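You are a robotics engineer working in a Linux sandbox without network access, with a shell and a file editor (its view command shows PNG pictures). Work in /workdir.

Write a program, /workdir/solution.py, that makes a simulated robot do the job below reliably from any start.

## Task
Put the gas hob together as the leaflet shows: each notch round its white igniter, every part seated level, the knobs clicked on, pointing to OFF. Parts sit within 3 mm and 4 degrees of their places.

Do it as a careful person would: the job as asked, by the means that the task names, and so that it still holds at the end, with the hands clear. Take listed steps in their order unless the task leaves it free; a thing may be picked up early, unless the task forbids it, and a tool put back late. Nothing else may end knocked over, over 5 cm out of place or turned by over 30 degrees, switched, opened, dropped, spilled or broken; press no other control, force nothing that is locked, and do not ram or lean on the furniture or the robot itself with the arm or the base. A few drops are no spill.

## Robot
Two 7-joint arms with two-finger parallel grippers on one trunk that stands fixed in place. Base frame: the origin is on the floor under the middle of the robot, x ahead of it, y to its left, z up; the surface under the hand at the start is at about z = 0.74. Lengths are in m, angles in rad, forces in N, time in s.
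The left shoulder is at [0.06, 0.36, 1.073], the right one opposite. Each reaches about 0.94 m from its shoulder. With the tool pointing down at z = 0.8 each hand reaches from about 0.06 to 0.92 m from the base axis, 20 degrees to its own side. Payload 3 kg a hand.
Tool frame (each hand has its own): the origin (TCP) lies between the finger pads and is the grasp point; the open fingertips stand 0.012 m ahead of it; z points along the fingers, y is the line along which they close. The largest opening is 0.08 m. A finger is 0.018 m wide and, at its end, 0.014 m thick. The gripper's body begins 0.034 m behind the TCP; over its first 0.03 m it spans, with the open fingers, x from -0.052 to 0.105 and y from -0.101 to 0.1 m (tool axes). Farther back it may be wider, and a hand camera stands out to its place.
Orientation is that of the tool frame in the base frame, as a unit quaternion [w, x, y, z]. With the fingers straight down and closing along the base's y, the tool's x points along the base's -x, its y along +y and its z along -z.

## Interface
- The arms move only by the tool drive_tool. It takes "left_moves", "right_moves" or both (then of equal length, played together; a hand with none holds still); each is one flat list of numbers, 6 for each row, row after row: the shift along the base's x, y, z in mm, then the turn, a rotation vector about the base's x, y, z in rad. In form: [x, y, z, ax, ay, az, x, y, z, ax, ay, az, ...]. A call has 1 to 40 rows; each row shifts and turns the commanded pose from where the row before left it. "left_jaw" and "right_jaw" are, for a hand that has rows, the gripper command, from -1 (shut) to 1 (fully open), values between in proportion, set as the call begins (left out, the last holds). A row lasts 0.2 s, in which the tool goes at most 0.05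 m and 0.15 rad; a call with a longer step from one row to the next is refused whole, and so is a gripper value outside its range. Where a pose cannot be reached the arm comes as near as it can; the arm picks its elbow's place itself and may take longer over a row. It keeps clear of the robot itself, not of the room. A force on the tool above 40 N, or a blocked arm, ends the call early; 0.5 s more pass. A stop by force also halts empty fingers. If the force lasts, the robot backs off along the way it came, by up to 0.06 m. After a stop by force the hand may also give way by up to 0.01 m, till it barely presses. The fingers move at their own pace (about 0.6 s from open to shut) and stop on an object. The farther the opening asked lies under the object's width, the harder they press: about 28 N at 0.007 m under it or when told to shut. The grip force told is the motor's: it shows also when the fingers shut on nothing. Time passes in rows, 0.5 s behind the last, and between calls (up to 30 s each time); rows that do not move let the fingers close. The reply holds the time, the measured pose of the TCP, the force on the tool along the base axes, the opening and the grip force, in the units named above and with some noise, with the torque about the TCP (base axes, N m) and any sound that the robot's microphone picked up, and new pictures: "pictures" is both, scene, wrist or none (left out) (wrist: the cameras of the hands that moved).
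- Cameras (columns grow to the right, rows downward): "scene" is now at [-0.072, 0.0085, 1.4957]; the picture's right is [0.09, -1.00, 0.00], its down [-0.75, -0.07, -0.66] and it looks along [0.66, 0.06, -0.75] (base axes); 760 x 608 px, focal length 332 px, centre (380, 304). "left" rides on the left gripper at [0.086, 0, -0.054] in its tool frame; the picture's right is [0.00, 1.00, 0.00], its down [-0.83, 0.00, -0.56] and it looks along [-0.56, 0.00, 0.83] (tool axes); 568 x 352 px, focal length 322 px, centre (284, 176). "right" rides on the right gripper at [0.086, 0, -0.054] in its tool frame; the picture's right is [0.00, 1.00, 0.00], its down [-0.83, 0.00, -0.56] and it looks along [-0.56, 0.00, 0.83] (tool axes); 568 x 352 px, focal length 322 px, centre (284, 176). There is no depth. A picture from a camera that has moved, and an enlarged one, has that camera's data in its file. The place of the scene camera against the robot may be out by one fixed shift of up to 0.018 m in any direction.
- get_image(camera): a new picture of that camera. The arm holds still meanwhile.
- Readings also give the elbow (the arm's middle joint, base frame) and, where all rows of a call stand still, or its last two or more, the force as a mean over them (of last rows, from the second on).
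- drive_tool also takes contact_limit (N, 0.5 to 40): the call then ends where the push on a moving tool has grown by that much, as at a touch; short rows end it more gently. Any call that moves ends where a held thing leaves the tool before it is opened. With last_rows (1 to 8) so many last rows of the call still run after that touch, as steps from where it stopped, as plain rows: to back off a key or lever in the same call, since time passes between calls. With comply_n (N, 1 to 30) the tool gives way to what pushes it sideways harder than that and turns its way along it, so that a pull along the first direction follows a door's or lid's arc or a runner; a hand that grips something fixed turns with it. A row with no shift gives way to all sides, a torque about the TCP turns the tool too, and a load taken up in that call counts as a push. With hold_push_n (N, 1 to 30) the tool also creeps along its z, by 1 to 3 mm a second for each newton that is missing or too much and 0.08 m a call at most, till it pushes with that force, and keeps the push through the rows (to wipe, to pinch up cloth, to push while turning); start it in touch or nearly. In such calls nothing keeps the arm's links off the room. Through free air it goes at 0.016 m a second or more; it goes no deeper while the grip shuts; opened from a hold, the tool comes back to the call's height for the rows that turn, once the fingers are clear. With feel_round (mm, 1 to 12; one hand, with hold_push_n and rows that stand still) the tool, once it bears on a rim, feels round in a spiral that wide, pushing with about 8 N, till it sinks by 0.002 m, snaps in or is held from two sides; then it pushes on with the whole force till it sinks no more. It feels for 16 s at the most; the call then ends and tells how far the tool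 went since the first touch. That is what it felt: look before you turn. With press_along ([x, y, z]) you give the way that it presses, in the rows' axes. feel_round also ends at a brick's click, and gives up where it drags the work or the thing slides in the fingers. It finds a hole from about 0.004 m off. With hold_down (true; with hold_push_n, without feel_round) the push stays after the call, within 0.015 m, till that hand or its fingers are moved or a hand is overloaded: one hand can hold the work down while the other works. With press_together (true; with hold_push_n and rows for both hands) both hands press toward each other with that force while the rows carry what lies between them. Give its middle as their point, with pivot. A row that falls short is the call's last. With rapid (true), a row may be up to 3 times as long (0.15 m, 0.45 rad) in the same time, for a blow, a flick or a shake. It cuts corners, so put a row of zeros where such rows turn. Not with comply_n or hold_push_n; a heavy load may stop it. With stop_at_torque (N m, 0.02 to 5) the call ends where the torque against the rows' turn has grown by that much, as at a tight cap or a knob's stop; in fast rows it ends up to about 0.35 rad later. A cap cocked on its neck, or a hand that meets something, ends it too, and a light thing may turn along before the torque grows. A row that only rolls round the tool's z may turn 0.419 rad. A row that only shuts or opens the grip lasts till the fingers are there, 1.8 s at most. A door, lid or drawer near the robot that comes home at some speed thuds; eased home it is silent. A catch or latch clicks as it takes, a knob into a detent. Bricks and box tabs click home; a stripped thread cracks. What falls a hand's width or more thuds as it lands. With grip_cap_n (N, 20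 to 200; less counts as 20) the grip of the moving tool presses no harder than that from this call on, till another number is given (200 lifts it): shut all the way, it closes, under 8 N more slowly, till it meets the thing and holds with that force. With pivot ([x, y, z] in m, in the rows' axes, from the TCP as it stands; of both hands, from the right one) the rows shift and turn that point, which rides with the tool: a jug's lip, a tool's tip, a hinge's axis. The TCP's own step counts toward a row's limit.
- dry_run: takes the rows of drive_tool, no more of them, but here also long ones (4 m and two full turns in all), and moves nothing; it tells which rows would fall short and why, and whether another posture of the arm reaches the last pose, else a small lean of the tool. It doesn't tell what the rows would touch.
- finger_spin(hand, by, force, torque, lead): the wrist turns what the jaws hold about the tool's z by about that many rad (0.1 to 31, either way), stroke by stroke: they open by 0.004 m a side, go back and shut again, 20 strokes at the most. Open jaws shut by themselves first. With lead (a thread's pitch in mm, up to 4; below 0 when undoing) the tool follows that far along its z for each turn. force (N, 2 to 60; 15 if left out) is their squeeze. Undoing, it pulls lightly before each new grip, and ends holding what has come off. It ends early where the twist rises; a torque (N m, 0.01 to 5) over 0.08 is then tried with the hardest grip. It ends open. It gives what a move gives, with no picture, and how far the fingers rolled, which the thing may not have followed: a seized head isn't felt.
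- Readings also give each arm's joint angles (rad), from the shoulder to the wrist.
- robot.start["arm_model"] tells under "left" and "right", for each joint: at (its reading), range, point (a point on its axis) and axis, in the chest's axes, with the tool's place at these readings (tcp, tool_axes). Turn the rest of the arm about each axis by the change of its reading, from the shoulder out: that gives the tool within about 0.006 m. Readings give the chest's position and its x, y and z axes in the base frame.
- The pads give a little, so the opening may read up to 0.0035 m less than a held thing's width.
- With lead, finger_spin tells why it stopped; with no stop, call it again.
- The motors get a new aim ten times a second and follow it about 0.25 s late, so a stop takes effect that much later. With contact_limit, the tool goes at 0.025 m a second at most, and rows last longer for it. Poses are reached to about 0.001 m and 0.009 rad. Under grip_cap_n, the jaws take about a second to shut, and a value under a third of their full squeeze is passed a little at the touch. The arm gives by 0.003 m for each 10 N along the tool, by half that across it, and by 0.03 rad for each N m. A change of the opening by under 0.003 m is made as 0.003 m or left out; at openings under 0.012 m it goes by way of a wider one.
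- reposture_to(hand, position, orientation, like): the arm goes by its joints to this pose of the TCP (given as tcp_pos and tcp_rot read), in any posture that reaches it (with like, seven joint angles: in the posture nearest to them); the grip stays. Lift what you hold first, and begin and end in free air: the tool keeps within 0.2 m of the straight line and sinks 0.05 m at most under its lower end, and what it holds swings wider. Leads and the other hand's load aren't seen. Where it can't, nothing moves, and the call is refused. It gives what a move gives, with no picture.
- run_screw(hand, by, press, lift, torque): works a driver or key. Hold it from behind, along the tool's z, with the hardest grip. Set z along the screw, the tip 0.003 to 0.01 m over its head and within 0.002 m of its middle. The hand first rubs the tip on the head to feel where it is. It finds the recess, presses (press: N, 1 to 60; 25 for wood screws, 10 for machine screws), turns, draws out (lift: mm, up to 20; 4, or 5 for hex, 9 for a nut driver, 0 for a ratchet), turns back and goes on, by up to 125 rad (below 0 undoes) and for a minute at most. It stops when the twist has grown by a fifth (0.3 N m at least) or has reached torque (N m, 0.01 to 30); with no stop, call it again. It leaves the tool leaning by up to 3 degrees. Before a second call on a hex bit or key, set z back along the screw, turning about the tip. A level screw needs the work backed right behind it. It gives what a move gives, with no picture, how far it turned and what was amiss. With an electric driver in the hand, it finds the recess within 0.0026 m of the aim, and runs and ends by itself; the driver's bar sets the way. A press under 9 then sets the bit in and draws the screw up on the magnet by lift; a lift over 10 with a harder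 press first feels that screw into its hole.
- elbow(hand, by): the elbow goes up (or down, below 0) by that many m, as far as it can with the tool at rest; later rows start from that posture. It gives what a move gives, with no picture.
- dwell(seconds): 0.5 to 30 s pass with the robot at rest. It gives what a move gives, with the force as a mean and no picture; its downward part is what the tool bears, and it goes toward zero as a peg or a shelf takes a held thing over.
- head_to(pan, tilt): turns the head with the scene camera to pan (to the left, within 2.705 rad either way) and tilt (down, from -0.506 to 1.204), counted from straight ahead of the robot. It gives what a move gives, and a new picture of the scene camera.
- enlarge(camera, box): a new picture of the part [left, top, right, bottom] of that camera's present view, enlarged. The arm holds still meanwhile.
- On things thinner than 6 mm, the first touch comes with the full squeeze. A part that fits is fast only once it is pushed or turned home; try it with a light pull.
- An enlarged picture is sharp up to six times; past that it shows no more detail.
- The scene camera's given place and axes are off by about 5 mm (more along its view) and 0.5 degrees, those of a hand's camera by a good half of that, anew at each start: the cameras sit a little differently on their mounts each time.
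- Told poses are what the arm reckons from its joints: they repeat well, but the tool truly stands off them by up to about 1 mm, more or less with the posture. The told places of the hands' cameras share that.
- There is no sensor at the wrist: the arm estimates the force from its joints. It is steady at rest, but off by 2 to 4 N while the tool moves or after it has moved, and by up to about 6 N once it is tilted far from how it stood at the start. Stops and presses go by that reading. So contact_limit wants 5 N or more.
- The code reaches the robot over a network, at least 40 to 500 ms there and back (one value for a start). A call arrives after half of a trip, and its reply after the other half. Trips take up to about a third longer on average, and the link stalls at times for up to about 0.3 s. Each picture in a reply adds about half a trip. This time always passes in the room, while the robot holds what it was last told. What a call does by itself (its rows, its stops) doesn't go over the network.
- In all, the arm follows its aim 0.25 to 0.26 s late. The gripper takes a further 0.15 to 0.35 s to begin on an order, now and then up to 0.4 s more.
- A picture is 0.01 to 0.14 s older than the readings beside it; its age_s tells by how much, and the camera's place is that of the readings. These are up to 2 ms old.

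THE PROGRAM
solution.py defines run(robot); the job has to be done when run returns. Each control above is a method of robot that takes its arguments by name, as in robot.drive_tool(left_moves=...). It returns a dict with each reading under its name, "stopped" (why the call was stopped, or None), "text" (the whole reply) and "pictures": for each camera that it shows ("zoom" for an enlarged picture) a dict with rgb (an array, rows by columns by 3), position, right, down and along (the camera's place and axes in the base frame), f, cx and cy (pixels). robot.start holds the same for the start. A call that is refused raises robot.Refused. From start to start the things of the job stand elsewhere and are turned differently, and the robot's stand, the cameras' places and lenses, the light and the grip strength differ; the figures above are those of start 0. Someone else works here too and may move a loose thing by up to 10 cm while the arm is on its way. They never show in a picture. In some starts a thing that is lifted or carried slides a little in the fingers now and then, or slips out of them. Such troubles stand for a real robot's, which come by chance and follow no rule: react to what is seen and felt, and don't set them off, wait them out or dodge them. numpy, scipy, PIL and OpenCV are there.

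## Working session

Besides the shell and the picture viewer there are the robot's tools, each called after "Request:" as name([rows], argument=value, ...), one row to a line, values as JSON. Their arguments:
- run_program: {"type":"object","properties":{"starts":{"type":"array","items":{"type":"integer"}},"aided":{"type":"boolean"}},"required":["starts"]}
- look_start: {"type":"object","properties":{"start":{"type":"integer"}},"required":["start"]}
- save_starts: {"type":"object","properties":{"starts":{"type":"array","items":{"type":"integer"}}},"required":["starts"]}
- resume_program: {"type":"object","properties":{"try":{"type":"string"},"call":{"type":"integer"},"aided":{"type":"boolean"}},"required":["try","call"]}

Start 0 reads:
clock: 0.0
left_tcp_pos: [0.5183, 0.1439, 1.009]
left_tcp_rot: [0.001, 0.0, 1.0, 0.0]
left_force: [0.0, 0.0, 0.0]
left_wrist_torque: [0.0, 0.0, 0.0]
left_opening: 0.0799
left_finger_force: 0.0
left_joint angles: [0.354, -0.047, 0.086, 2.295, 0.005, 0.892, 0.438]
left_elbow: [0.1209, 0.3304, 1.3929]
right_tcp_pos: [0.4891, -0.2997, 0.9951]
right_tcp_rot: [0.0, 0.0, 1.0, 0.0]
right_force: [0.0, 0.0, 0.0]
right_wrist_torque: [0.0, 0.0, 0.0]
right_opening: 0.0799
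right_finger_force: 0.0
right_joint angles: [0.061, -0.239, 0.079, 2.546, 0.024, 0.833, 0.12]
right_elbow: [0.0651, -0.353, 1.399]
chest position: [0.0002, 0.0001, 1.0729]
chest axes: [[1.0, 0.0, 0.0], [0.0, 1.0, 0.0], [0.0, 0.0, 1.0]]
head pan, tilt: [0.093, 0.85]
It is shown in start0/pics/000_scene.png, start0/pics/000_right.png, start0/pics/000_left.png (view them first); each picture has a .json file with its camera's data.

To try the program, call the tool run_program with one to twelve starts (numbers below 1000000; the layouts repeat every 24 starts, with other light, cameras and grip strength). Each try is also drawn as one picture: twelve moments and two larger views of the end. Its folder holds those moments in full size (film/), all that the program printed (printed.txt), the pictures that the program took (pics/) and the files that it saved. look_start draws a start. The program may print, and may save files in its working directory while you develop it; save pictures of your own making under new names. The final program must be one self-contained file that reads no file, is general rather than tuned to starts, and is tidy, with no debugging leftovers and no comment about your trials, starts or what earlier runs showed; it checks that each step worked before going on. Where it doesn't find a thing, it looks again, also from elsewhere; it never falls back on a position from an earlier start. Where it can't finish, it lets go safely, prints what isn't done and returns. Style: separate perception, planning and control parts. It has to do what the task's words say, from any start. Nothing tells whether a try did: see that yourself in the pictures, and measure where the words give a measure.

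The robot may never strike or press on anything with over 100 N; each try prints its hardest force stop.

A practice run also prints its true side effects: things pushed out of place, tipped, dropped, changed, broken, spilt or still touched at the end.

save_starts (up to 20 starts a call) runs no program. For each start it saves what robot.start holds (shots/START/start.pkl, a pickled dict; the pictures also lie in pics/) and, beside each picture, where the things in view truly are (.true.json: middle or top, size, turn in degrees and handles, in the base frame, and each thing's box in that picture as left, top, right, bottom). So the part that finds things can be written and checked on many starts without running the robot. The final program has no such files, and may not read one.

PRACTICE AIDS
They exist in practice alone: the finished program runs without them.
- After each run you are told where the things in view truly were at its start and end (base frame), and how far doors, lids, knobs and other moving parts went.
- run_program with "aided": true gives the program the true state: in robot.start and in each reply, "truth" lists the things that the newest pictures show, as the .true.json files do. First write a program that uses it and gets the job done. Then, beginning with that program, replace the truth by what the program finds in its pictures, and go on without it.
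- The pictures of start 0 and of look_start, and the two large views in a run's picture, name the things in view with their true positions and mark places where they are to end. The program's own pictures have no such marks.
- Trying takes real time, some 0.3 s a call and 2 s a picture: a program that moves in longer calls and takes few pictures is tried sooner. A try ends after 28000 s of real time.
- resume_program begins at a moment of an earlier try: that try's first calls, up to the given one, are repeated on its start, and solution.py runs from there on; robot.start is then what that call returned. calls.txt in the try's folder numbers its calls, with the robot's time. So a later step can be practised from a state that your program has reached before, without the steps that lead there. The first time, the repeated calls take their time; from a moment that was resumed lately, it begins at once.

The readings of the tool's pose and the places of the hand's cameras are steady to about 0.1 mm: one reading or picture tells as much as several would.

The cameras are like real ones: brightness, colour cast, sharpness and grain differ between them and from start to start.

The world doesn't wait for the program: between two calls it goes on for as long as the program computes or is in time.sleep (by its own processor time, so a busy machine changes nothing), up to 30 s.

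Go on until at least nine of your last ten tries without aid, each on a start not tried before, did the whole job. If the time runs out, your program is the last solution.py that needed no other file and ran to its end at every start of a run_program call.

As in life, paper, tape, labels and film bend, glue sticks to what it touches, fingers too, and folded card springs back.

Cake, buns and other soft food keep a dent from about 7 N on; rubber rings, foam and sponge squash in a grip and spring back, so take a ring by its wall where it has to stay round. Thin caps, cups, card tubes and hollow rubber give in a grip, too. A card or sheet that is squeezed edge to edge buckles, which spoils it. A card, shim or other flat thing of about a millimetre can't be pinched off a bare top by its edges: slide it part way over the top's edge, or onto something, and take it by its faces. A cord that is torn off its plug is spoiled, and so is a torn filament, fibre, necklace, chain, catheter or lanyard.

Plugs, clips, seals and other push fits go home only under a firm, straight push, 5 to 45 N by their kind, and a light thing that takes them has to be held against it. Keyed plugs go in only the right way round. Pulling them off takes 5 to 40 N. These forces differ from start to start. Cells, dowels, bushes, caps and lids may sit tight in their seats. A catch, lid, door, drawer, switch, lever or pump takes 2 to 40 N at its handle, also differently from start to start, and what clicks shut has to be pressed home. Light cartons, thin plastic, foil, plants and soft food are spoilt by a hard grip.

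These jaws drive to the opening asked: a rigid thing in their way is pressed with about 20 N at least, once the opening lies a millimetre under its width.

```bash
cd /workdir; ls -laR . | head -50; cat start0/pics/*.json; nproc; python3 --version; python3 -c "import cv2, scipy, numpy; print(cv2.__version__, scipy.__version__, numpy.__version__)"
```

```text
.:
total 16
drwxr-xr-x  4 agent agent 4096 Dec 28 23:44 .
drwxr-xr-x 22 root  root  4096 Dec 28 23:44 ..
drwxr-xr-x  2 agent agent 4096 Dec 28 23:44 pics
drwxr-xr-x  3 agent agent 4096 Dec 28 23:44 start0

./pics:
total 8
drwxr-xr-x 2 agent agent 4096 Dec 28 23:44 .
drwxr-xr-x 4 agent agent 4096 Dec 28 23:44 ..

./start0:
total 12
drwxr-xr-x 3 agent agent 4096 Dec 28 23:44 .
drwxr-xr-x 4 agent agent 4096 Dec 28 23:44 ..
drwxr-xr-x 2 agent agent 4096 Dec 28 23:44 pics

./start0/pics:
total 1156
drwxr-xr-x 2 agent agent   4096 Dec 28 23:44 .
drwxr-xr-x 3 agent agent   4096 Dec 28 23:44 ..
-rw-r--r-- 1 agent agent    194 Jan  1  1970 000_left.json
-rw-r--r-- 1 agent agent 284116 Jan  1  1970 000_left.png
-rw-r--r-- 1 agent agent    194 Jan  1  1970 000_right.json
-rw-r--r-- 1 agent agent 294131 Jan  1  1970 000_right.png
-rw-r--r-- 1 agent agent    196 Jan  1  1970 000_scene.json
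-rw-r--r-- 1 agent agent 579649 Jan  1  1970 000_scene.png
{"position": [0.4321, 0.1448, 1.0632], "right": [0.0012, 1.0, 0.003], "down": [0.8277, -0.0028, 0.5612], "along": [0.5612, 0.0018, -0.8277], "f": 321.7, "cx": 284.0, "cy": 176.0, "age_s": 0.022}{"position": [0.4027, -0.2995, 1.05], "right": [0.0018, 1.0, 0.0032], "down": [0.8282, -0.0033, 0.5604], "along": [0.5604, 0.0016, -0.8282], "f": 321.7, "cx": 284.0, "cy": 176.0, "age_s": 0.056}{"position": [-0.072, 0.0085, 1.4957], "right": [0.0919, -0.9958, 0.0], "down": [-0.748, -0.069, -0.6601], "along": [0.6573, 0.0607, -0.7512], "f": 331.6, "cx": 380.0, "cy": 304.0, "age_s": 0.032}2
Python 3.13.15
4.12.0 1.16.1 2.3.5
```

View /workdir/start0/pics/000_scene.png

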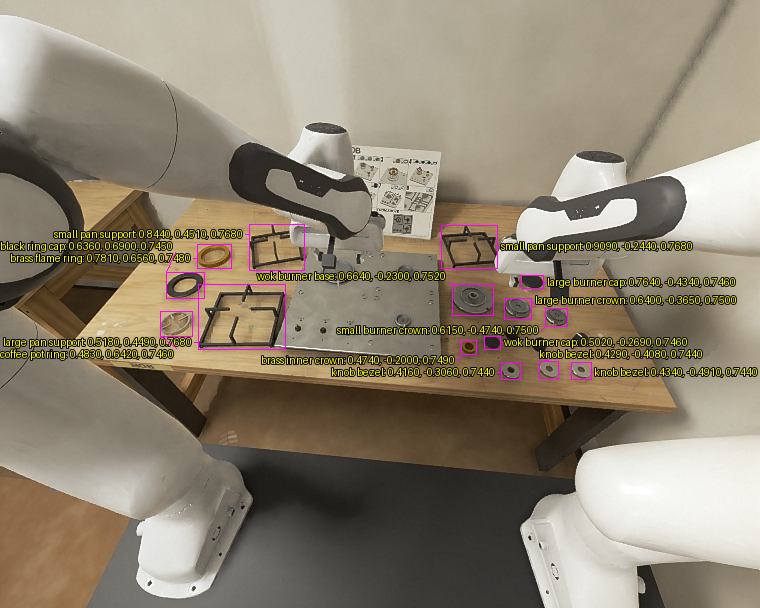

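View /workdir/start0/pics/000_left.png

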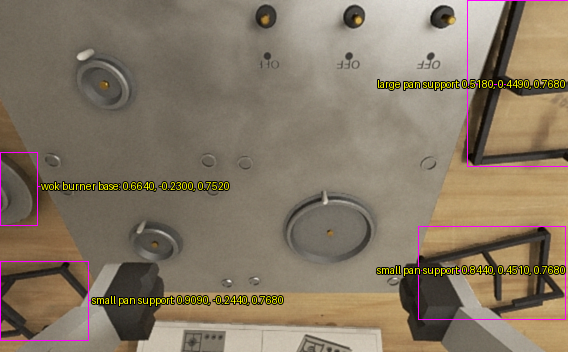

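View /workdir/start0/pics/000_right.png

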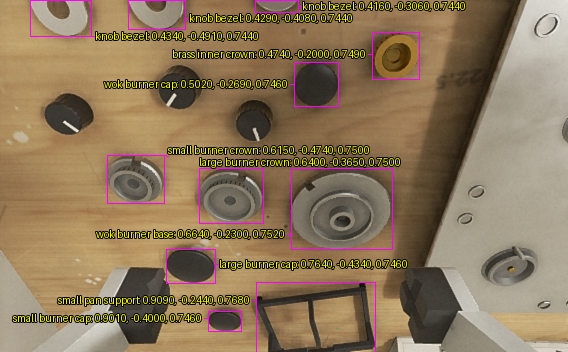

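Request:
save_starts(starts=[0,1,2,3,4,5,6,7,8,9,10,11])

```text
shots/0: start.pkl, pics/000_scene.true.json, pics/000_right.true.json, pics/000_left.true.json
shots/1: start.pkl, pics/000_scene.true.json, pics/000_right.true.json, pics/000_left.true.json
shots/2: start.pkl, pics/000_scene.true.json, pics/000_right.true.json, pics/000_left.true.json
shots/3: start.pkl, pics/000_scene.true.json, pics/000_right.true.json, pics/000_left.true.json
shots/4: start.pkl, pics/000_scene.true.json, pics/000_right.true.json, pics/000_left.true.json
shots/5: start.pkl, pics/000_scene.true.json, pics/000_right.true.json, pics/000_left.true.json
shots/6: start.pkl, pics/000_scene.true.json, pics/000_right.true.json, pics/000_left.true.json
shots/7: start.pkl, pics/000_scene.true.json, pics/000_right.true.json, pics/000_left.true.json
shots/8: start.pkl, pics/000_scene.true.json, pics/000_right.true.json, pics/000_left.true.json
shots/9: start.pkl, pics/000_scene.true.json, pics/000_right.true.json, pics/000_left.true.json
shots/10: start.pkl, pics/000_scene.true.json, pics/000_right.true.json, pics/000_left.true.json
shots/11: start.pkl, pics/000_scene.true.json, pics/000_right.true.json, pics/000_left.true.json
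```

Request:
look_start(start=1)

```text
clock: 0.0
left_tcp_pos: [0.6302, 0.1044, 1.0456]
left_tcp_rot: [0.0, 0.001, 1.0, 0.0]
left_force: [0.0, 0.0, 0.0]
left_wrist_torque: [0.0, 0.0, 0.0]
left_opening: 0.0801
left_finger_force: 0.0
left_joint angles: [0.335, 0.253, 0.094, 1.803, -0.028, 1.087, 0.438]
left_elbow: [0.2069, 0.3009, 1.3581]
right_tcp_pos: [0.5034, -0.339, 1.0556]
right_tcp_rot: [-0.001, 0.0, 1.0, 0.0]
right_force: [0.0, 0.0, 0.0]
right_wrist_torque: [0.0, 0.0, 0.0]
right_opening: 0.0801
right_finger_force: 0.1
right_joint angles: [0.031, -0.291, 0.016, 2.429, 0.005, 1.005, 0.044]
right_elbow: [0.048, -0.359, 1.399]
chest position: [-0.0, -0.0001, 1.0731]
chest axes: [[1.0, 0.0, 0.0], [0.0, 1.0, 0.0], [0.0, 0.0, 1.0]]
head pan, tilt: [0.093, 0.838]
pictures: runs/002_start1/pics/000_scene.png, runs/002_start1/pics/000_right.png, runs/002_start1/pics/000_left.png
```

```bash
cd /workdir; ls -R shots/0; cat shots/0/pics/000_scene.true.json; echo; cat shots/0/pics/000_right.true.json; echo; cat shots/0/pics/000_left.true.json; python3 -c "
import pickle
d=pickle.load(open('shots/0/start.pkl','rb'))
for k,v in d.items():
    if k=='pictures': print({c:{a:(b if a!='rgb' else b.shape) for a,b in p.items()} for c,p in v.items()})
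    else: print(k, repr(v))
"
```

```text
shots/0:
pics
start.pkl

shots/0/pics:
000_left.json
000_left.png
000_left.true.json
000_right.json
000_right.png
000_right.true.json
000_scene.json
000_scene.png
000_scene.true.json
{"time_s": 0.0, "things": [{"name": "wok burner base", "centre": [0.664, -0.23, 0.752], "size": [0.124, 0.122, 0.024], "yaw": -58.0, "tilt": 0, "foot_top_z": [0.74, 0.764], "box": [452, 284, 493, 315]}, {"name": "brass flame ring", "centre": [0.781, 0.656, 0.748], "size": [0.108, 0.108, 0.016], "yaw": -101.0, "tilt": 0, "foot_top_z": [0.74, 0.756], "box": [197, 244, 231, 268]}, {"name": "black ring cap", "centre": [0.636, 0.69, 0.745], "size": [0.112, 0.112, 0.011], "yaw": -100.0, "tilt": 0, "foot_top_z": [0.74, 0.751], "box": [166, 272, 204, 298]}, {"name": "brass inner crown", "centre": [0.474, -0.2, 0.749], "size": [0.038, 0.038, 0.019], "yaw": -64.0, "tilt": 0, "foot_top_z": [0.74, 0.759], "box": [461, 340, 476, 354]}, {"name": "wok burner cap", "centre": [0.502, -0.269, 0.746], "size": [0.042, 0.042, 0.012], "yaw": -93.0, "tilt": 0, "foot_top_z": [0.74, 0.752], "box": [484, 336, 500, 349]}, {"name": "large burner crown", "centre": [0.64, -0.365, 0.75], "size": [0.076, 0.075, 0.02], "yaw": -128.0, "tilt": 0, "foot_top_z": [0.74, 0.76], "box": [504, 298, 531, 319]}, {"name": "large burner cap", "centre": [0.764, -0.434, 0.746], "size": [0.068, 0.068, 0.012], "yaw": -95.0, "tilt": 0, "foot_top_z": [0.74, 0.752], "box": [521, 275, 543, 288]}, {"name": "small burner crown", "centre": [0.615, -0.474, 0.75], "size": [0.062, 0.061, 0.02], "yaw": -120.0, "tilt": 0, "foot_top_z": [0.74, 0.76], "box": [545, 308, 567, 326]}, {"name": "small burner cap", "centre": [0.901, -0.4, 0.746], "size": [0.054, 0.054, 0.012], "yaw": -93.0, "tilt": 0, "foot_top_z": [0.74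, 0.752]}, {"name": "knob bezel", "centre": [0.416, -0.306, 0.744], "size": [0.046, 0.046, 0.008], "yaw": -108.0, "tilt": 0, "foot_top_z": [0.74, 0.748], "box": [501, 362, 520, 379]}, {"name": "knob bezel", "centre": [0.429, -0.408, 0.744], "size": [0.046, 0.046, 0.008], "yaw": -94.0, "tilt": 0, "foot_top_z": [0.74, 0.748], "box": [539, 361, 558, 378]}, {"name": "knob bezel", "centre": [0.434, -0.491, 0.744], "size": [0.046, 0.046, 0.008], "yaw": -108.0, "tilt": 0, "foot_top_z": [0.74, 0.748], "box": [571, 362, 591, 379]}, {"name": "large pan support", "centre": [0.518, 0.449, 0.768], "size": [0.202, 0.202, 0.055], "yaw": -84.0, "tilt": 0, "foot_top_z": [0.74, 0.795], "box": [198, 284, 285, 349]}, {"name": "small pan support", "centre": [0.844, 0.451, 0.768], "size": [0.172, 0.172, 0.055], "yaw": -69.0, "tilt": 0, "foot_top_z": [0.74, 0.795], "box": [249, 224, 304, 270]}, {"name": "small pan support", "centre": [0.909, -0.244, 0.768], "size": [0.172, 0.172, 0.055], "yaw": -78.0, "tilt": 0, "foot_top_z": [0.74, 0.795], "box": [441, 225, 497, 268]}, {"name": "coffee pot ring", "centre": [0.483, 0.642, 0.746], "size": [0.082, 0.082, 0.012], "yaw": -89.0, "tilt": 0, "foot_top_z": [0.74, 0.752], "box": [160, 311, 192, 336]}]}
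{"time_s": 0.0, "things": [{"name": "wok burner base", "centre": [0.664, -0.23, 0.752], "size": [0.124, 0.122, 0.024], "yaw": -58.0, "tilt": 0, "foot_top_z": [0.74, 0.764], "box": [291, 168, 392, 249]}, {"name": "brass flame ring", "centre": [0.781, 0.656, 0.748], "size": [0.108, 0.108, 0.016], "yaw": -101.0, "tilt": 0, "foot_top_z": [0.74, 0.756]}, {"name": "black ring cap", "centre": [0.636, 0.69, 0.745], "size": [0.112, 0.112, 0.011], "yaw": -100.0, "tilt": 0, "foot_top_z": [0.74, 0.751]}, {"name": "brass inner crown", "centre": [0.474, -0.2, 0.749], "size": [0.038, 0.038, 0.019], "yaw": -64.0, "tilt": 0, "foot_top_z": [0.74, 0.759], "box": [372, 32, 419, 79]}, {"name": "wok burner cap", "centre": [0.502, -0.269, 0.746], "size": [0.042, 0.042, 0.012], "yaw": -93.0, "tilt": 0, "foot_top_z": [0.74, 0.752], "box": [294, 62, 338, 106]}, {"name": "large burner crown", "centre": [0.64, -0.365, 0.75], "size": [0.076, 0.075, 0.02], "yaw": -128.0, "tilt": 0, "foot_top_z": [0.74, 0.76], "box": [199, 168, 263, 223]}, {"name": "large burner cap", "centre": [0.764, -0.434, 0.746], "size": [0.068, 0.068, 0.012], "yaw": -95.0, "tilt": 0, "foot_top_z": [0.74, 0.752], "box": [166, 249, 215, 283]}, {"name": "small burner crown", "centre": [0.615, -0.474, 0.75], "size": [0.062, 0.061, 0.02], "yaw": -120.0, "tilt": 0, "foot_top_z": [0.74, 0.76], "box": [107, 155, 164, 203]}, {"name": "small burner cap", "centre": [0.901, -0.4, 0.746], "size": [0.054, 0.054, 0.012], "yaw": -93.0, "tilt": 0, "foot_top_z": [0.74, 0.752], "box": [208, 311, 241, 331]}, {"name": "knob bezel", "centre": [0.416, -0.306, 0.744], "size": [0.046, 0.046, 0.008], "yaw": -108.0, "tilt": 0, "foot_top_z": [0.74, 0.748], "box": [255, 0, 298, 12]}, {"name": "knob bezel", "centre": [0.429, -0.408, 0.744], "size": [0.046, 0.046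, 0.008], "yaw": -94.0, "tilt": 0, "foot_top_z": [0.74, 0.748], "box": [128, 0, 185, 29]}, {"name": "knob bezel", "centre": [0.434, -0.491, 0.744], "size": [0.046, 0.046, 0.008], "yaw": -108.0, "tilt": 0, "foot_top_z": [0.74, 0.748], "box": [30, 0, 91, 36]}, {"name": "large pan support", "centre": [0.518, 0.449, 0.768], "size": [0.202, 0.202, 0.055], "yaw": -84.0, "tilt": 0, "foot_top_z": [0.74, 0.795]}, {"name": "small pan support", "centre": [0.844, 0.451, 0.768], "size": [0.172, 0.172, 0.055], "yaw": -69.0, "tilt": 0, "foot_top_z": [0.74, 0.795]}, {"name": "small pan support", "centre": [0.909, -0.244, 0.768], "size": [0.172, 0.172, 0.055], "yaw": -78.0, "tilt": 0, "foot_top_z": [0.74, 0.795], "box": [256, 282, 375, 352]}, {"name": "coffee pot ring", "centre": [0.483, 0.642, 0.746], "size": [0.082, 0.082, 0.012], "yaw": -89.0, "tilt": 0, "foot_top_z": [0.74, 0.752]}]}
{"time_s": 0.0, "things": [{"name": "wok burner base", "centre": [0.664, -0.23, 0.752], "size": [0.124, 0.122, 0.024], "yaw": -58.0, "tilt": 0, "foot_top_z": [0.74, 0.764], "box": [0, 152, 37, 225]}, {"name": "brass flame ring", "centre": [0.781, 0.656, 0.748], "size": [0.108, 0.108, 0.016], "yaw": -101.0, "tilt": 0, "foot_top_z": [0.74, 0.756]}, {"name": "black ring cap", "centre": [0.636, 0.69, 0.745], "size": [0.112, 0.112, 0.011], "yaw": -100.0, "tilt": 0, "foot_top_z": [0.74, 0.751]}, {"name": "brass inner crown", "centre": [0.474, -0.2, 0.749], "size": [0.038, 0.038, 0.019], "yaw": -64.0, "tilt": 0, "foot_top_z": [0.74, 0.759]}, {"name": "wok burner cap", "centre": [0.502, -0.269, 0.746], "size": [0.042, 0.042, 0.012], "yaw": -93.0, "tilt": 0, "foot_top_z": [0.74, 0.752]}, {"name": "large burner crown", "centre": [0.64, -0.365, 0.75], "size": [0.076, 0.075, 0.02], "yaw": -128.0, "tilt": 0, "foot_top_z":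 [0.74, 0.76]}, {"name": "large burner cap", "centre": [0.764, -0.434, 0.746], "size": [0.068, 0.068, 0.012], "yaw": -95.0, "tilt": 0, "foot_top_z": [0.74, 0.752]}, {"name": "small burner crown", "centre": [0.615, -0.474, 0.75], "size": [0.062, 0.061, 0.02], "yaw": -120.0, "tilt": 0, "foot_top_z": [0.74, 0.76]}, {"name": "small burner cap", "centre": [0.901, -0.4, 0.746], "size": [0.054, 0.054, 0.012], "yaw": -93.0, "tilt": 0, "foot_top_z": [0.74, 0.752]}, {"name": "knob bezel", "centre": [0.416, -0.306, 0.744], "size": [0.046, 0.046, 0.008], "yaw": -108.0, "tilt": 0, "foot_top_z": [0.74, 0.748]}, {"name": "knob bezel", "centre": [0.429, -0.408, 0.744], "size": [0.046, 0.046, 0.008], "yaw": -94.0, "tilt": 0, "foot_top_z": [0.74, 0.748]}, {"name": "knob bezel", "centre": [0.434, -0.491, 0.744], "size": [0.046, 0.046, 0.008], "yaw": -108.0, "tilt": 0, "foot_top_z": [0.74, 0.748]}, {"name": "large pan support", "centre": [0.518, 0.449, 0.768], "size": [0.202, 0.202, 0.055], "yaw": -84.0, "tilt": 0, "foot_top_z": [0.74, 0.795], "box": [467, 0, 568, 166]}, {"name": "small pan support", "centre": [0.844, 0.451, 0.768], "size": [0.172, 0.172, 0.055], "yaw": -69.0, "tilt": 0, "foot_top_z": [0.74, 0.795], "box": [418, 226, 565, 319]}, {"name": "small pan support", "centre": [0.909, -0.244, 0.768], "size": [0.172, 0.172, 0.055], "yaw": -78.0, "tilt": 0, "foot_top_z": [0.74, 0.795], "box": [0, 261, 88, 340]}, {"name": "coffee pot ring", "centre": [0.483, 0.642, 0.746], "size": [0.082, 0.082, 0.012], "yaw": -89.0, "tilt": 0, "foot_top_z": [0.74, 0.752]}]}stopped None
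text 'clock: 0.0\nleft_tcp_pos: [0.5183, 0.1439, 1.009]\nleft_tcp_rot: [0.001, 0.0, 1.0, 0.0]\nleft_force: [0.0, 0.0, 0.0]\nleft_wrist_torque: [0.0, 0.0, 0.0]\nleft_opening: 0.0799\nleft_finger_force: 0.0\nleft_joint angles: [0.354, -0.047, 0.086, 2.295, 0.005, 0.892, 0.438]\nleft_elbow: [0.1209, 0.3304, 1.3929]\nright_tcp_pos: [0.4891, -0.2997, 0.9951]\nright_tcp_rot: [0.0, 0.0, 1.0, 0.0]\nright_force: [0.0, 0.0, 0.0]\nright_wrist_torque: [0.0, 0.0, 0.0]\nright_opening: 0.0799\nright_finger_force: 0.0\nright_joint angles: [0.061, -0.239, 0.079, 2.546, 0.024, 0.833, 0.12]\nright_elbow: [0.0651, -0.353, 1.399]\nchest position: [0.0002, 0.0001, 1.0729]\nchest axes: [[1.0, 0.0, 0.0], [0.0, 1.0, 0.0], [0.0, 0.0, 1.0]]\nhead pan, tilt: [0.093, 0.85]'
clock 0.0
left_tcp_pos [0.5183, 0.1439, 1.009]
left_tcp_rot [0.001, 0.0, 1.0, 0.0]
left_force [0.0, 0.0, 0.0]
left_wrist_torque [0.0, 0.0, 0.0]
left_opening 0.0799
left_finger_force 0.0
left_joint angles [0.354, -0.047, 0.086, 2.295, 0.005, 0.892, 0.438]
left_elbow [0.1209, 0.3304, 1.3929]
right_tcp_pos [0.4891, -0.2997, 0.9951]
right_tcp_rot [0.0, 0.0, 1.0, 0.0]
right_force [0.0, 0.0, 0.0]
right_wrist_torque [0.0, 0.0, 0.0]
right_opening 0.0799
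right_finger_force 0.0
right_joint angles [0.061, -0.239, 0.079, 2.546, 0.024, 0.833, 0.12]
right_elbow [0.0651, -0.353, 1.399]
chest position [0.0002, 0.0001, 1.0729]
chest axes [[1.0, 0.0, 0.0], [0.0, 1.0, 0.0], [0.0, 0.0, 1.0]]
head pan, tilt [0.093, 0.85]
{'scene': {'position': array([-0.072 ,  0.0085,  1.4957]), 'right': array([ 0.0919, -0.9958,  0.    ]), 'down': array([-0.748 , -0.069 , -0.6601]), 'along': array([ 0.6573,  0.0607, -0.7512]), 'f': 331.6, 'cx': 380.0, 'cy': 304.0, 'age_s': 0.032, 'rgb': (608, 760, 3)}, 'right': {'position': array([ 0.4027, -0.2995,  1.05  ]), 'right': array([0.0018, 1.    , 0.0032]), 'down': array([ 0.8282, -0.0033,  0.5604]), 'along': array([ 0.5604,  0.0016, -0.8282]), 'f': 321.7, 'cx': 284.0, 'cy': 176.0, 'age_s': 0.056, 'rgb': (352, 568, 3)}, 'left': {'position': array([0.4321, 0.1448, 1.0632]), 'right': array([0.0012, 1.    , 0.003 ]), 'down': array([ 0.8277, -0.0028,  0.5612]), 'along': array([ 0.5612,  0.0018, -0.8277]), 'f': 321.7, 'cx': 284.0, 'cy': 176.0, 'age_s': 0.022, 'rgb': (352, 568, 3)}}
arm_model {'left': {'at': [0.35448, -0.0473, 0.08587, 2.29598, 0.00489, 0.89151, 0.4379], 'range': [[-2.86234, 2.86234], [-1.72788, 1.72788], [-2.86234, 2.86234], [0.10472, 3.03687], [-2.86234, 2.86234], [-0.57596, 3.12414], [-3.64774, 2.07694]], 'point': [[0.06, 0.36, 0.0], [0.06, 0.36, 0.0], [0.046, 0.3652, 0.3156], [0.1205, 0.3301, 0.3195], [0.4382, 0.1812, 0.1429], [0.4382, 0.1812, 0.1429], [0.5181, 0.1439, 0.036]], 'axis': [[0.0, 0.0, -1.0], [0.347, 0.9378, 0.0], [0.0443, -0.0164, -0.9989], [0.4261, 0.9047, 0.0041], [-0.7057, 0.3296, 0.6272], [0.4234, 0.906, 0.0003], [-0.0013, 0.0003, 1.0]], 'slides': [False, False, False, False, False, False, False], 'tcp': [0.5182, 0.1439, -0.064], 'tool_axes': [[-1.0, -0.0007, -0.0013], [-0.0007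, 1.0, -0.0003], [0.0013, -0.0003, -1.0]]}, 'right': {'at': [0.06126, -0.23824, 0.07889, 2.54644, 0.02513, 0.83287, 0.12113], 'range': [[-2.86234, 2.86234], [-1.72788, 1.72788], [-2.86234, 2.86234], [0.10472, 3.03687], [-2.86234, 2.86234], [-0.57596, 3.12414], [-3.64774, 2.07694]], 'point': [[0.06, -0.36, 0.0], [0.06, -0.36, 0.0], [-0.0144, -0.3646, 0.3071], [0.0649, -0.3532, 0.3265], [0.4018, -0.3102, 0.1292], [0.4018, -0.3102, 0.1292], [0.4891, -0.2996, 0.0222]], 'axis': [[0.0, 0.0, 1.0], [-0.0612, 0.9981, 0.0], [-0.2356, -0.0144, 0.9717], [-0.1373, 0.9904, -0.0186], [0.7345, 0.0892, -0.6728], [-0.1206, 0.9927, 0.0], [0.0, 0.0, -1.0]], 'slides': [False, False, False, False, False, False, False], 'tcp': [0.4892, -0.2996, -0.0778], 'tool_axes': [[-1.0, 0.0002, 0.0], [0.0002, 1.0, 0.0], [0.0, 0.0, -1.0]]}}
```

View /workdir/runs/002_start1/pics/000_scene.png

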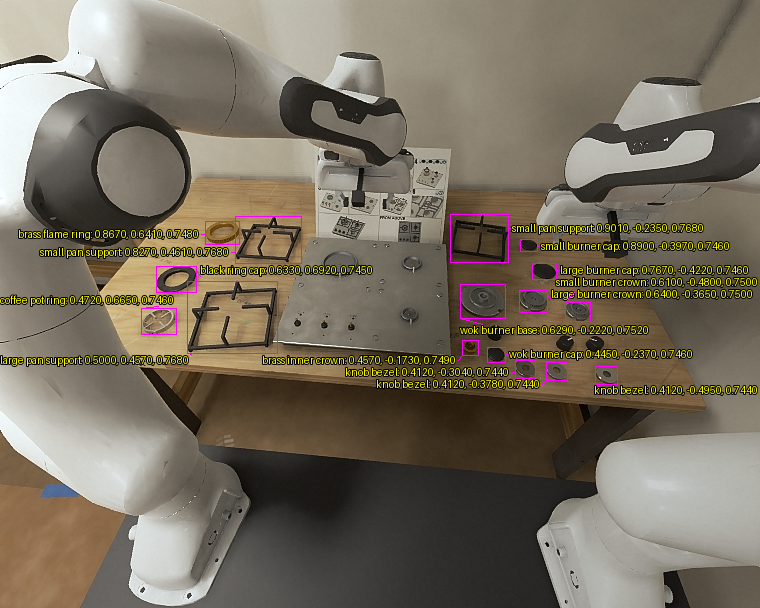

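Request:
save_starts(starts=[12,13,14,15,16,17,18,19,20,21,22,23])

```text
shots/12: start.pkl, pics/000_scene.true.json, pics/000_right.true.json, pics/000_left.true.json
shots/13: start.pkl, pics/000_scene.true.json, pics/000_right.true.json, pics/000_left.true.json
shots/14: start.pkl, pics/000_scene.true.json, pics/000_right.true.json, pics/000_left.true.json
shots/15: start.pkl, pics/000_scene.true.json, pics/000_right.true.json, pics/000_left.true.json
shots/16: start.pkl, pics/000_scene.true.json, pics/000_right.true.json, pics/000_left.true.json
shots/17: start.pkl, pics/000_scene.true.json, pics/000_right.true.json, pics/000_left.true.json
shots/18: start.pkl, pics/000_scene.true.json, pics/000_right.true.json, pics/000_left.true.json
shots/19: start.pkl, pics/000_scene.true.json, pics/000_right.true.json, pics/000_left.true.json
shots/20: start.pkl, pics/000_scene.true.json, pics/000_right.true.json, pics/000_left.true.json
shots/21: start.pkl, pics/000_scene.true.json, pics/000_right.true.json, pics/000_left.true.json
shots/22: start.pkl, pics/000_scene.true.json, pics/000_right.true.json, pics/000_left.true.json
shots/23: start.pkl, pics/000_scene.true.json, pics/000_right.true.json, pics/000_left.true.json
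```

```bash
cd /workdir; cat > /tmp/stat.py <<'E'
import json,glob,collections,numpy as np,pickle
D=collections.defaultdict(list)
for s in range(24):
    t=json.load(open(f'shots/{s}/pics/000_scene.true.json'))['things']
    c=collections.Counter()
    for o in t:
        c[o['name']]+=1
        D[(o['name'],c[o['name']])].append(o['centre']+o['size']+[o['yaw'],o['tilt']]+o['foot_top_z'])
    d=pickle.load(open(f'shots/{s}/start.pkl','rb'))
    print(s,len(t),d['left_tcp_pos'],d['right_tcp_pos'],d['head pan, tilt'],d['pictures']['scene']['position'],d['pictures']['scene']['f'],d['pictures']['left']['f'],d['chest position'])
np.set_printoptions(precision=3,suppress=True,linewidth=200)
for k,v in D.items():
    v=np.array(v); print(k,len(v)); print('  ',v.min(0)); print('  ',v.max(0))
E
python3 /tmp/stat.py
python3 - <<'E'
from PIL import Image
import numpy as np,pickle
for k in range(2):
    W=Image.new('RGB',(640*3,330*4))
    for i in range(12):
        d=pickle.load(open(f'/workdir/shots/{k*12+i}/start.pkl','rb'))
        W.paste(Image.fromarray(d['pictures']['scene']['rgb']).crop((70,110,710,440)),((i%3)*640,(i//3)*330))
    W.save(f'/tmp/m{k}.png')
E
```

```text
0 16 [0.5183, 0.1439, 1.009] [0.4891, -0.2997, 0.9951] [0.093, 0.85] [-0.072   0.0085  1.4957] 331.6 321.7 [0.0002, 0.0001, 1.0729]
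1 16 [0.6302, 0.1044, 1.0456] [0.5034, -0.339, 1.0556] [0.093, 0.838] [-0.0712  0.0086  1.4968] 354.8 321.7 [-0.0, -0.0001, 1.0731]
2 16 [0.6232, 0.257, 1.0419] [0.439, -0.2792, 1.0186] [0.119, 0.866] [-0.0733  0.0108  1.4943] 284.0 321.7 [-0.0, 0.0001, 1.073]
3 16 [0.5409, 0.1579, 1.0436] [0.4545, -0.2508, 1.0562] [0.127, 0.883] [-0.0746  0.0114  1.4927] 289.6 321.7 [-0.0001, 0.0002, 1.073]
4 16 [0.4892, 0.2228, 1.0298] [0.5937, -0.2689, 1.0644] [0.222, 0.935] [-0.0798  0.0189  1.488 ] 315.6 321.7 [-0.0, -0.0, 1.0728]
5 16 [0.5966, 0.109, 1.0851] [0.548, -0.3863, 1.078] [0.075, 0.817] [-0.0697  0.0071  1.4987] 300.2 321.7 [-0.0001, -0.0, 1.073]
6 16 [0.6454, 0.1976, 1.023] [0.5376, -0.3045, 1.0028] [0.117, 0.85] [-0.0722  0.0108  1.4956] 360.5 321.7 [-0.0001, -0.0001, 1.0731]
7 16 [0.4061, 0.0581, 1.0753] [0.5089, -0.2753, 1.0166] [0.091, 0.845] [-0.0716  0.0085  1.4962] 296.9 321.7 [0.0001, -0.0001, 1.0731]
8 16 [0.4754, 0.2221, 1.0075] [0.576, -0.3359, 1.0411] [0.192, 0.867] [-0.0744  0.0174  1.4942] 352.6 321.7 [-0.0, 0.0001, 1.073]
9 16 [0.4792, 0.076, 1.014] [0.4967, -0.3009, 1.0838] [0.094, 0.855] [-0.0723  0.0086  1.4953] 307.6 321.7 [0.0, -0.0001, 1.0731]
10 16 [0.5765, 0.2799, 1.0896] [0.5507, -0.2856, 1.0585] [0.161, 0.876] [-0.0745  0.0144  1.4933] 372.8 321.7 [-0.0001, 0.0002, 1.073]
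11 16 [0.5291, 0.1148, 1.0907] [0.4539, -0.3556, 1.0321] [0.101, 0.826] [-0.0705  0.0095  1.4979] 344.7 321.7 [0.0001, 0.0001, 1.0729]
12 16 [0.5218, 0.2169, 1.0981] [0.6289, -0.2225, 1.0921] [0.152, 0.885] [-0.0749  0.0136  1.4926] 324.0 321.7 [-0.0001, -0.0003, 1.073]
13 16 [0.558, 0.2121, 1.06] [0.6113, -0.2763, 1.1017] [0.175, 0.759] [-0.0674  0.0171  1.5043] 377.9 321.7 [0.0, -0.0, 1.073]
14 16 [0.5672, 0.153, 1.0059] [0.5512, -0.2446, 1.0674] [0.117, 0.848] [-0.0722  0.0108  1.4958] 298.8 321.7 [0.0, -0.0001, 1.0729]
15 16 [0.5093, 0.2285, 1.0048] [0.466, -0.2385, 1.013] [0.157, 0.867] [-0.0739  0.0143  1.4941] 323.8 321.7 [-0.0, -0.0, 1.0729]
16 16 [0.5442, 0.1416, 1.0627] [0.5466, -0.3025, 1.077] [0.093, 0.846] [-0.0717  0.0085  1.4961] 294.1 321.7 [0.0002, -0.0001, 1.0731]
17 16 [0.6437, 0.1331, 1.0626] [0.4985, -0.2785, 1.0048] [0.108, 0.852] [-0.0723  0.0099  1.4955] 367.8 321.7 [-0.0, -0.0, 1.0733]
18 16 [0.6287, 0.196, 1.0082] [0.538, -0.3803, 1.0894] [0.045, 0.78] [-0.0672  0.0045  1.5023] 365.3 321.7 [0.0001, 0.0001, 1.0729]
19 16 [0.6476, 0.1182, 1.0772] [0.5294, -0.3881, 1.0918] [0.115, 0.864] [-0.0731  0.0105  1.4945] 325.3 321.7 [0.0, 0.0001, 1.0732]
20 16 [0.4786, 0.0835, 1.078] [0.4333, -0.3011, 1.0965] [0.103, 0.881] [-0.0742  0.0093  1.4928] 363.3 321.7 [-0.0001, -0.0001, 1.0729]
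21 16 [0.6752, 0.1664, 1.0421] [0.553, -0.4195, 1.0159] [0.075, 0.859] [-0.0724  0.0068  1.4949] 389.5 321.7 [-0.0, 0.0, 1.073]
22 16 [0.6093, 0.1449, 1.0731] [0.5697, -0.3475, 1.0313] [0.12, 0.878] [-0.0742  0.0108  1.4931] 364.2 321.7 [-0.0, -0.0001, 1.073]
23 16 [0.4791, 0.0769, 1.0434] [0.5031, -0.2595, 1.0744] [0.164, 0.908] [-0.0768  0.0144  1.4905] 286.4 321.7 [-0.0001, 0.0001, 1.0731]
('wok burner base', 1) 24
   [  0.611  -0.248   0.752   0.124   0.122   0.024 -95.      0.      0.74    0.764]
   [  0.679  -0.125   0.752   0.124   0.122   0.024 -46.      0.      0.74    0.764]
('brass flame ring', 1) 24
   [   0.753    0.596    0.748    0.108    0.108    0.016 -119.       0.       0.74     0.756]
   [  0.912   0.763   0.748   0.108   0.108   0.016 -52.      0.      0.74    0.756]
('black ring cap', 1) 24
   [   0.592    0.63     0.745    0.112    0.112    0.011 -114.       0.       0.74     0.751]
   [  0.701   0.793   0.745   0.112   0.112   0.011 -72.      0.      0.74    0.751]
('brass inner crown', 1) 24
   [   0.413   -0.2      0.749    0.038    0.038    0.019 -123.       0.       0.74     0.759]
   [  0.55   -0.057   0.749   0.038   0.038   0.019 -55.      0.      0.74    0.759]
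('wok burner cap', 1) 24
   [   0.397   -0.272    0.746    0.042    0.042    0.012 -119.       0.       0.74     0.752]
   [  0.552  -0.063   0.746   0.042   0.042   0.012 -57.      0.      0.74    0.752]
('large burner crown', 1) 24
   [   0.617   -0.368    0.75     0.076    0.075    0.02  -150.       0.       0.74     0.76 ]
   [  0.69   -0.265   0.75    0.076   0.075   0.02  -99.      0.      0.74    0.76 ]
('large burner cap', 1) 24
   [   0.744   -0.441    0.746    0.068    0.068    0.012 -106.       0.       0.74     0.752]
   [  0.816  -0.298   0.746   0.068   0.068   0.012 -70.      0.      0.74    0.752]
('small burner crown', 1) 24
   [   0.61    -0.515    0.75     0.062    0.061    0.02  -151.       0.       0.74     0.76 ]
   [  0.819  -0.369   0.75    0.062   0.061   0.02  -87.      0.      0.74    0.76 ]
('small burner cap', 1) 24
   [   0.86    -0.448    0.746    0.054    0.054    0.012 -114.       0.       0.74     0.752]
   [  0.942  -0.307   0.746   0.054   0.054   0.012 -61.      0.      0.74    0.752]
('knob bezel', 1) 24
   [   0.393   -0.347    0.744    0.046    0.046    0.008 -111.       0.       0.74     0.748]
   [  0.496  -0.154   0.744   0.046   0.046   0.008 -68.      0.      0.74    0.748]
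('knob bezel', 2) 24
   [   0.402   -0.421    0.744    0.046    0.046    0.008 -125.       0.       0.74     0.748]
   [  0.507  -0.239   0.744   0.046   0.046   0.008 -65.      0.      0.74    0.748]
('knob bezel', 3) 24
   [   0.39    -0.527    0.744    0.046    0.046    0.008 -110.       0.       0.74     0.748]
   [  0.491  -0.365   0.744   0.046   0.046   0.008 -68.      0.      0.74    0.748]
('large pan support', 1) 24
   [  0.475   0.436   0.768   0.202   0.202   0.055 -97.      0.      0.74    0.795]
   [  0.593   0.572   0.768   0.202   0.202   0.055 -80.      0.      0.74    0.795]
('small pan support', 1) 24
   [   0.719    0.427    0.768    0.172    0.172    0.055 -107.       0.       0.74     0.795]
   [  0.877   0.564   0.768   0.172   0.172   0.055 -69.      0.      0.74    0.795]
('small pan support', 2) 24
   [   0.825   -0.263    0.768    0.172    0.172    0.055 -108.       0.       0.74     0.795]
   [  0.909  -0.136   0.768   0.172   0.172   0.055 -74.      0.      0.74    0.795]
('coffee pot ring', 1) 24
   [   0.415    0.626    0.746    0.082    0.082    0.012 -126.       0.       0.74     0.752]
   [  0.514   0.772   0.746   0.082   0.082   0.012 -59.      0.      0.74    0.752]
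```

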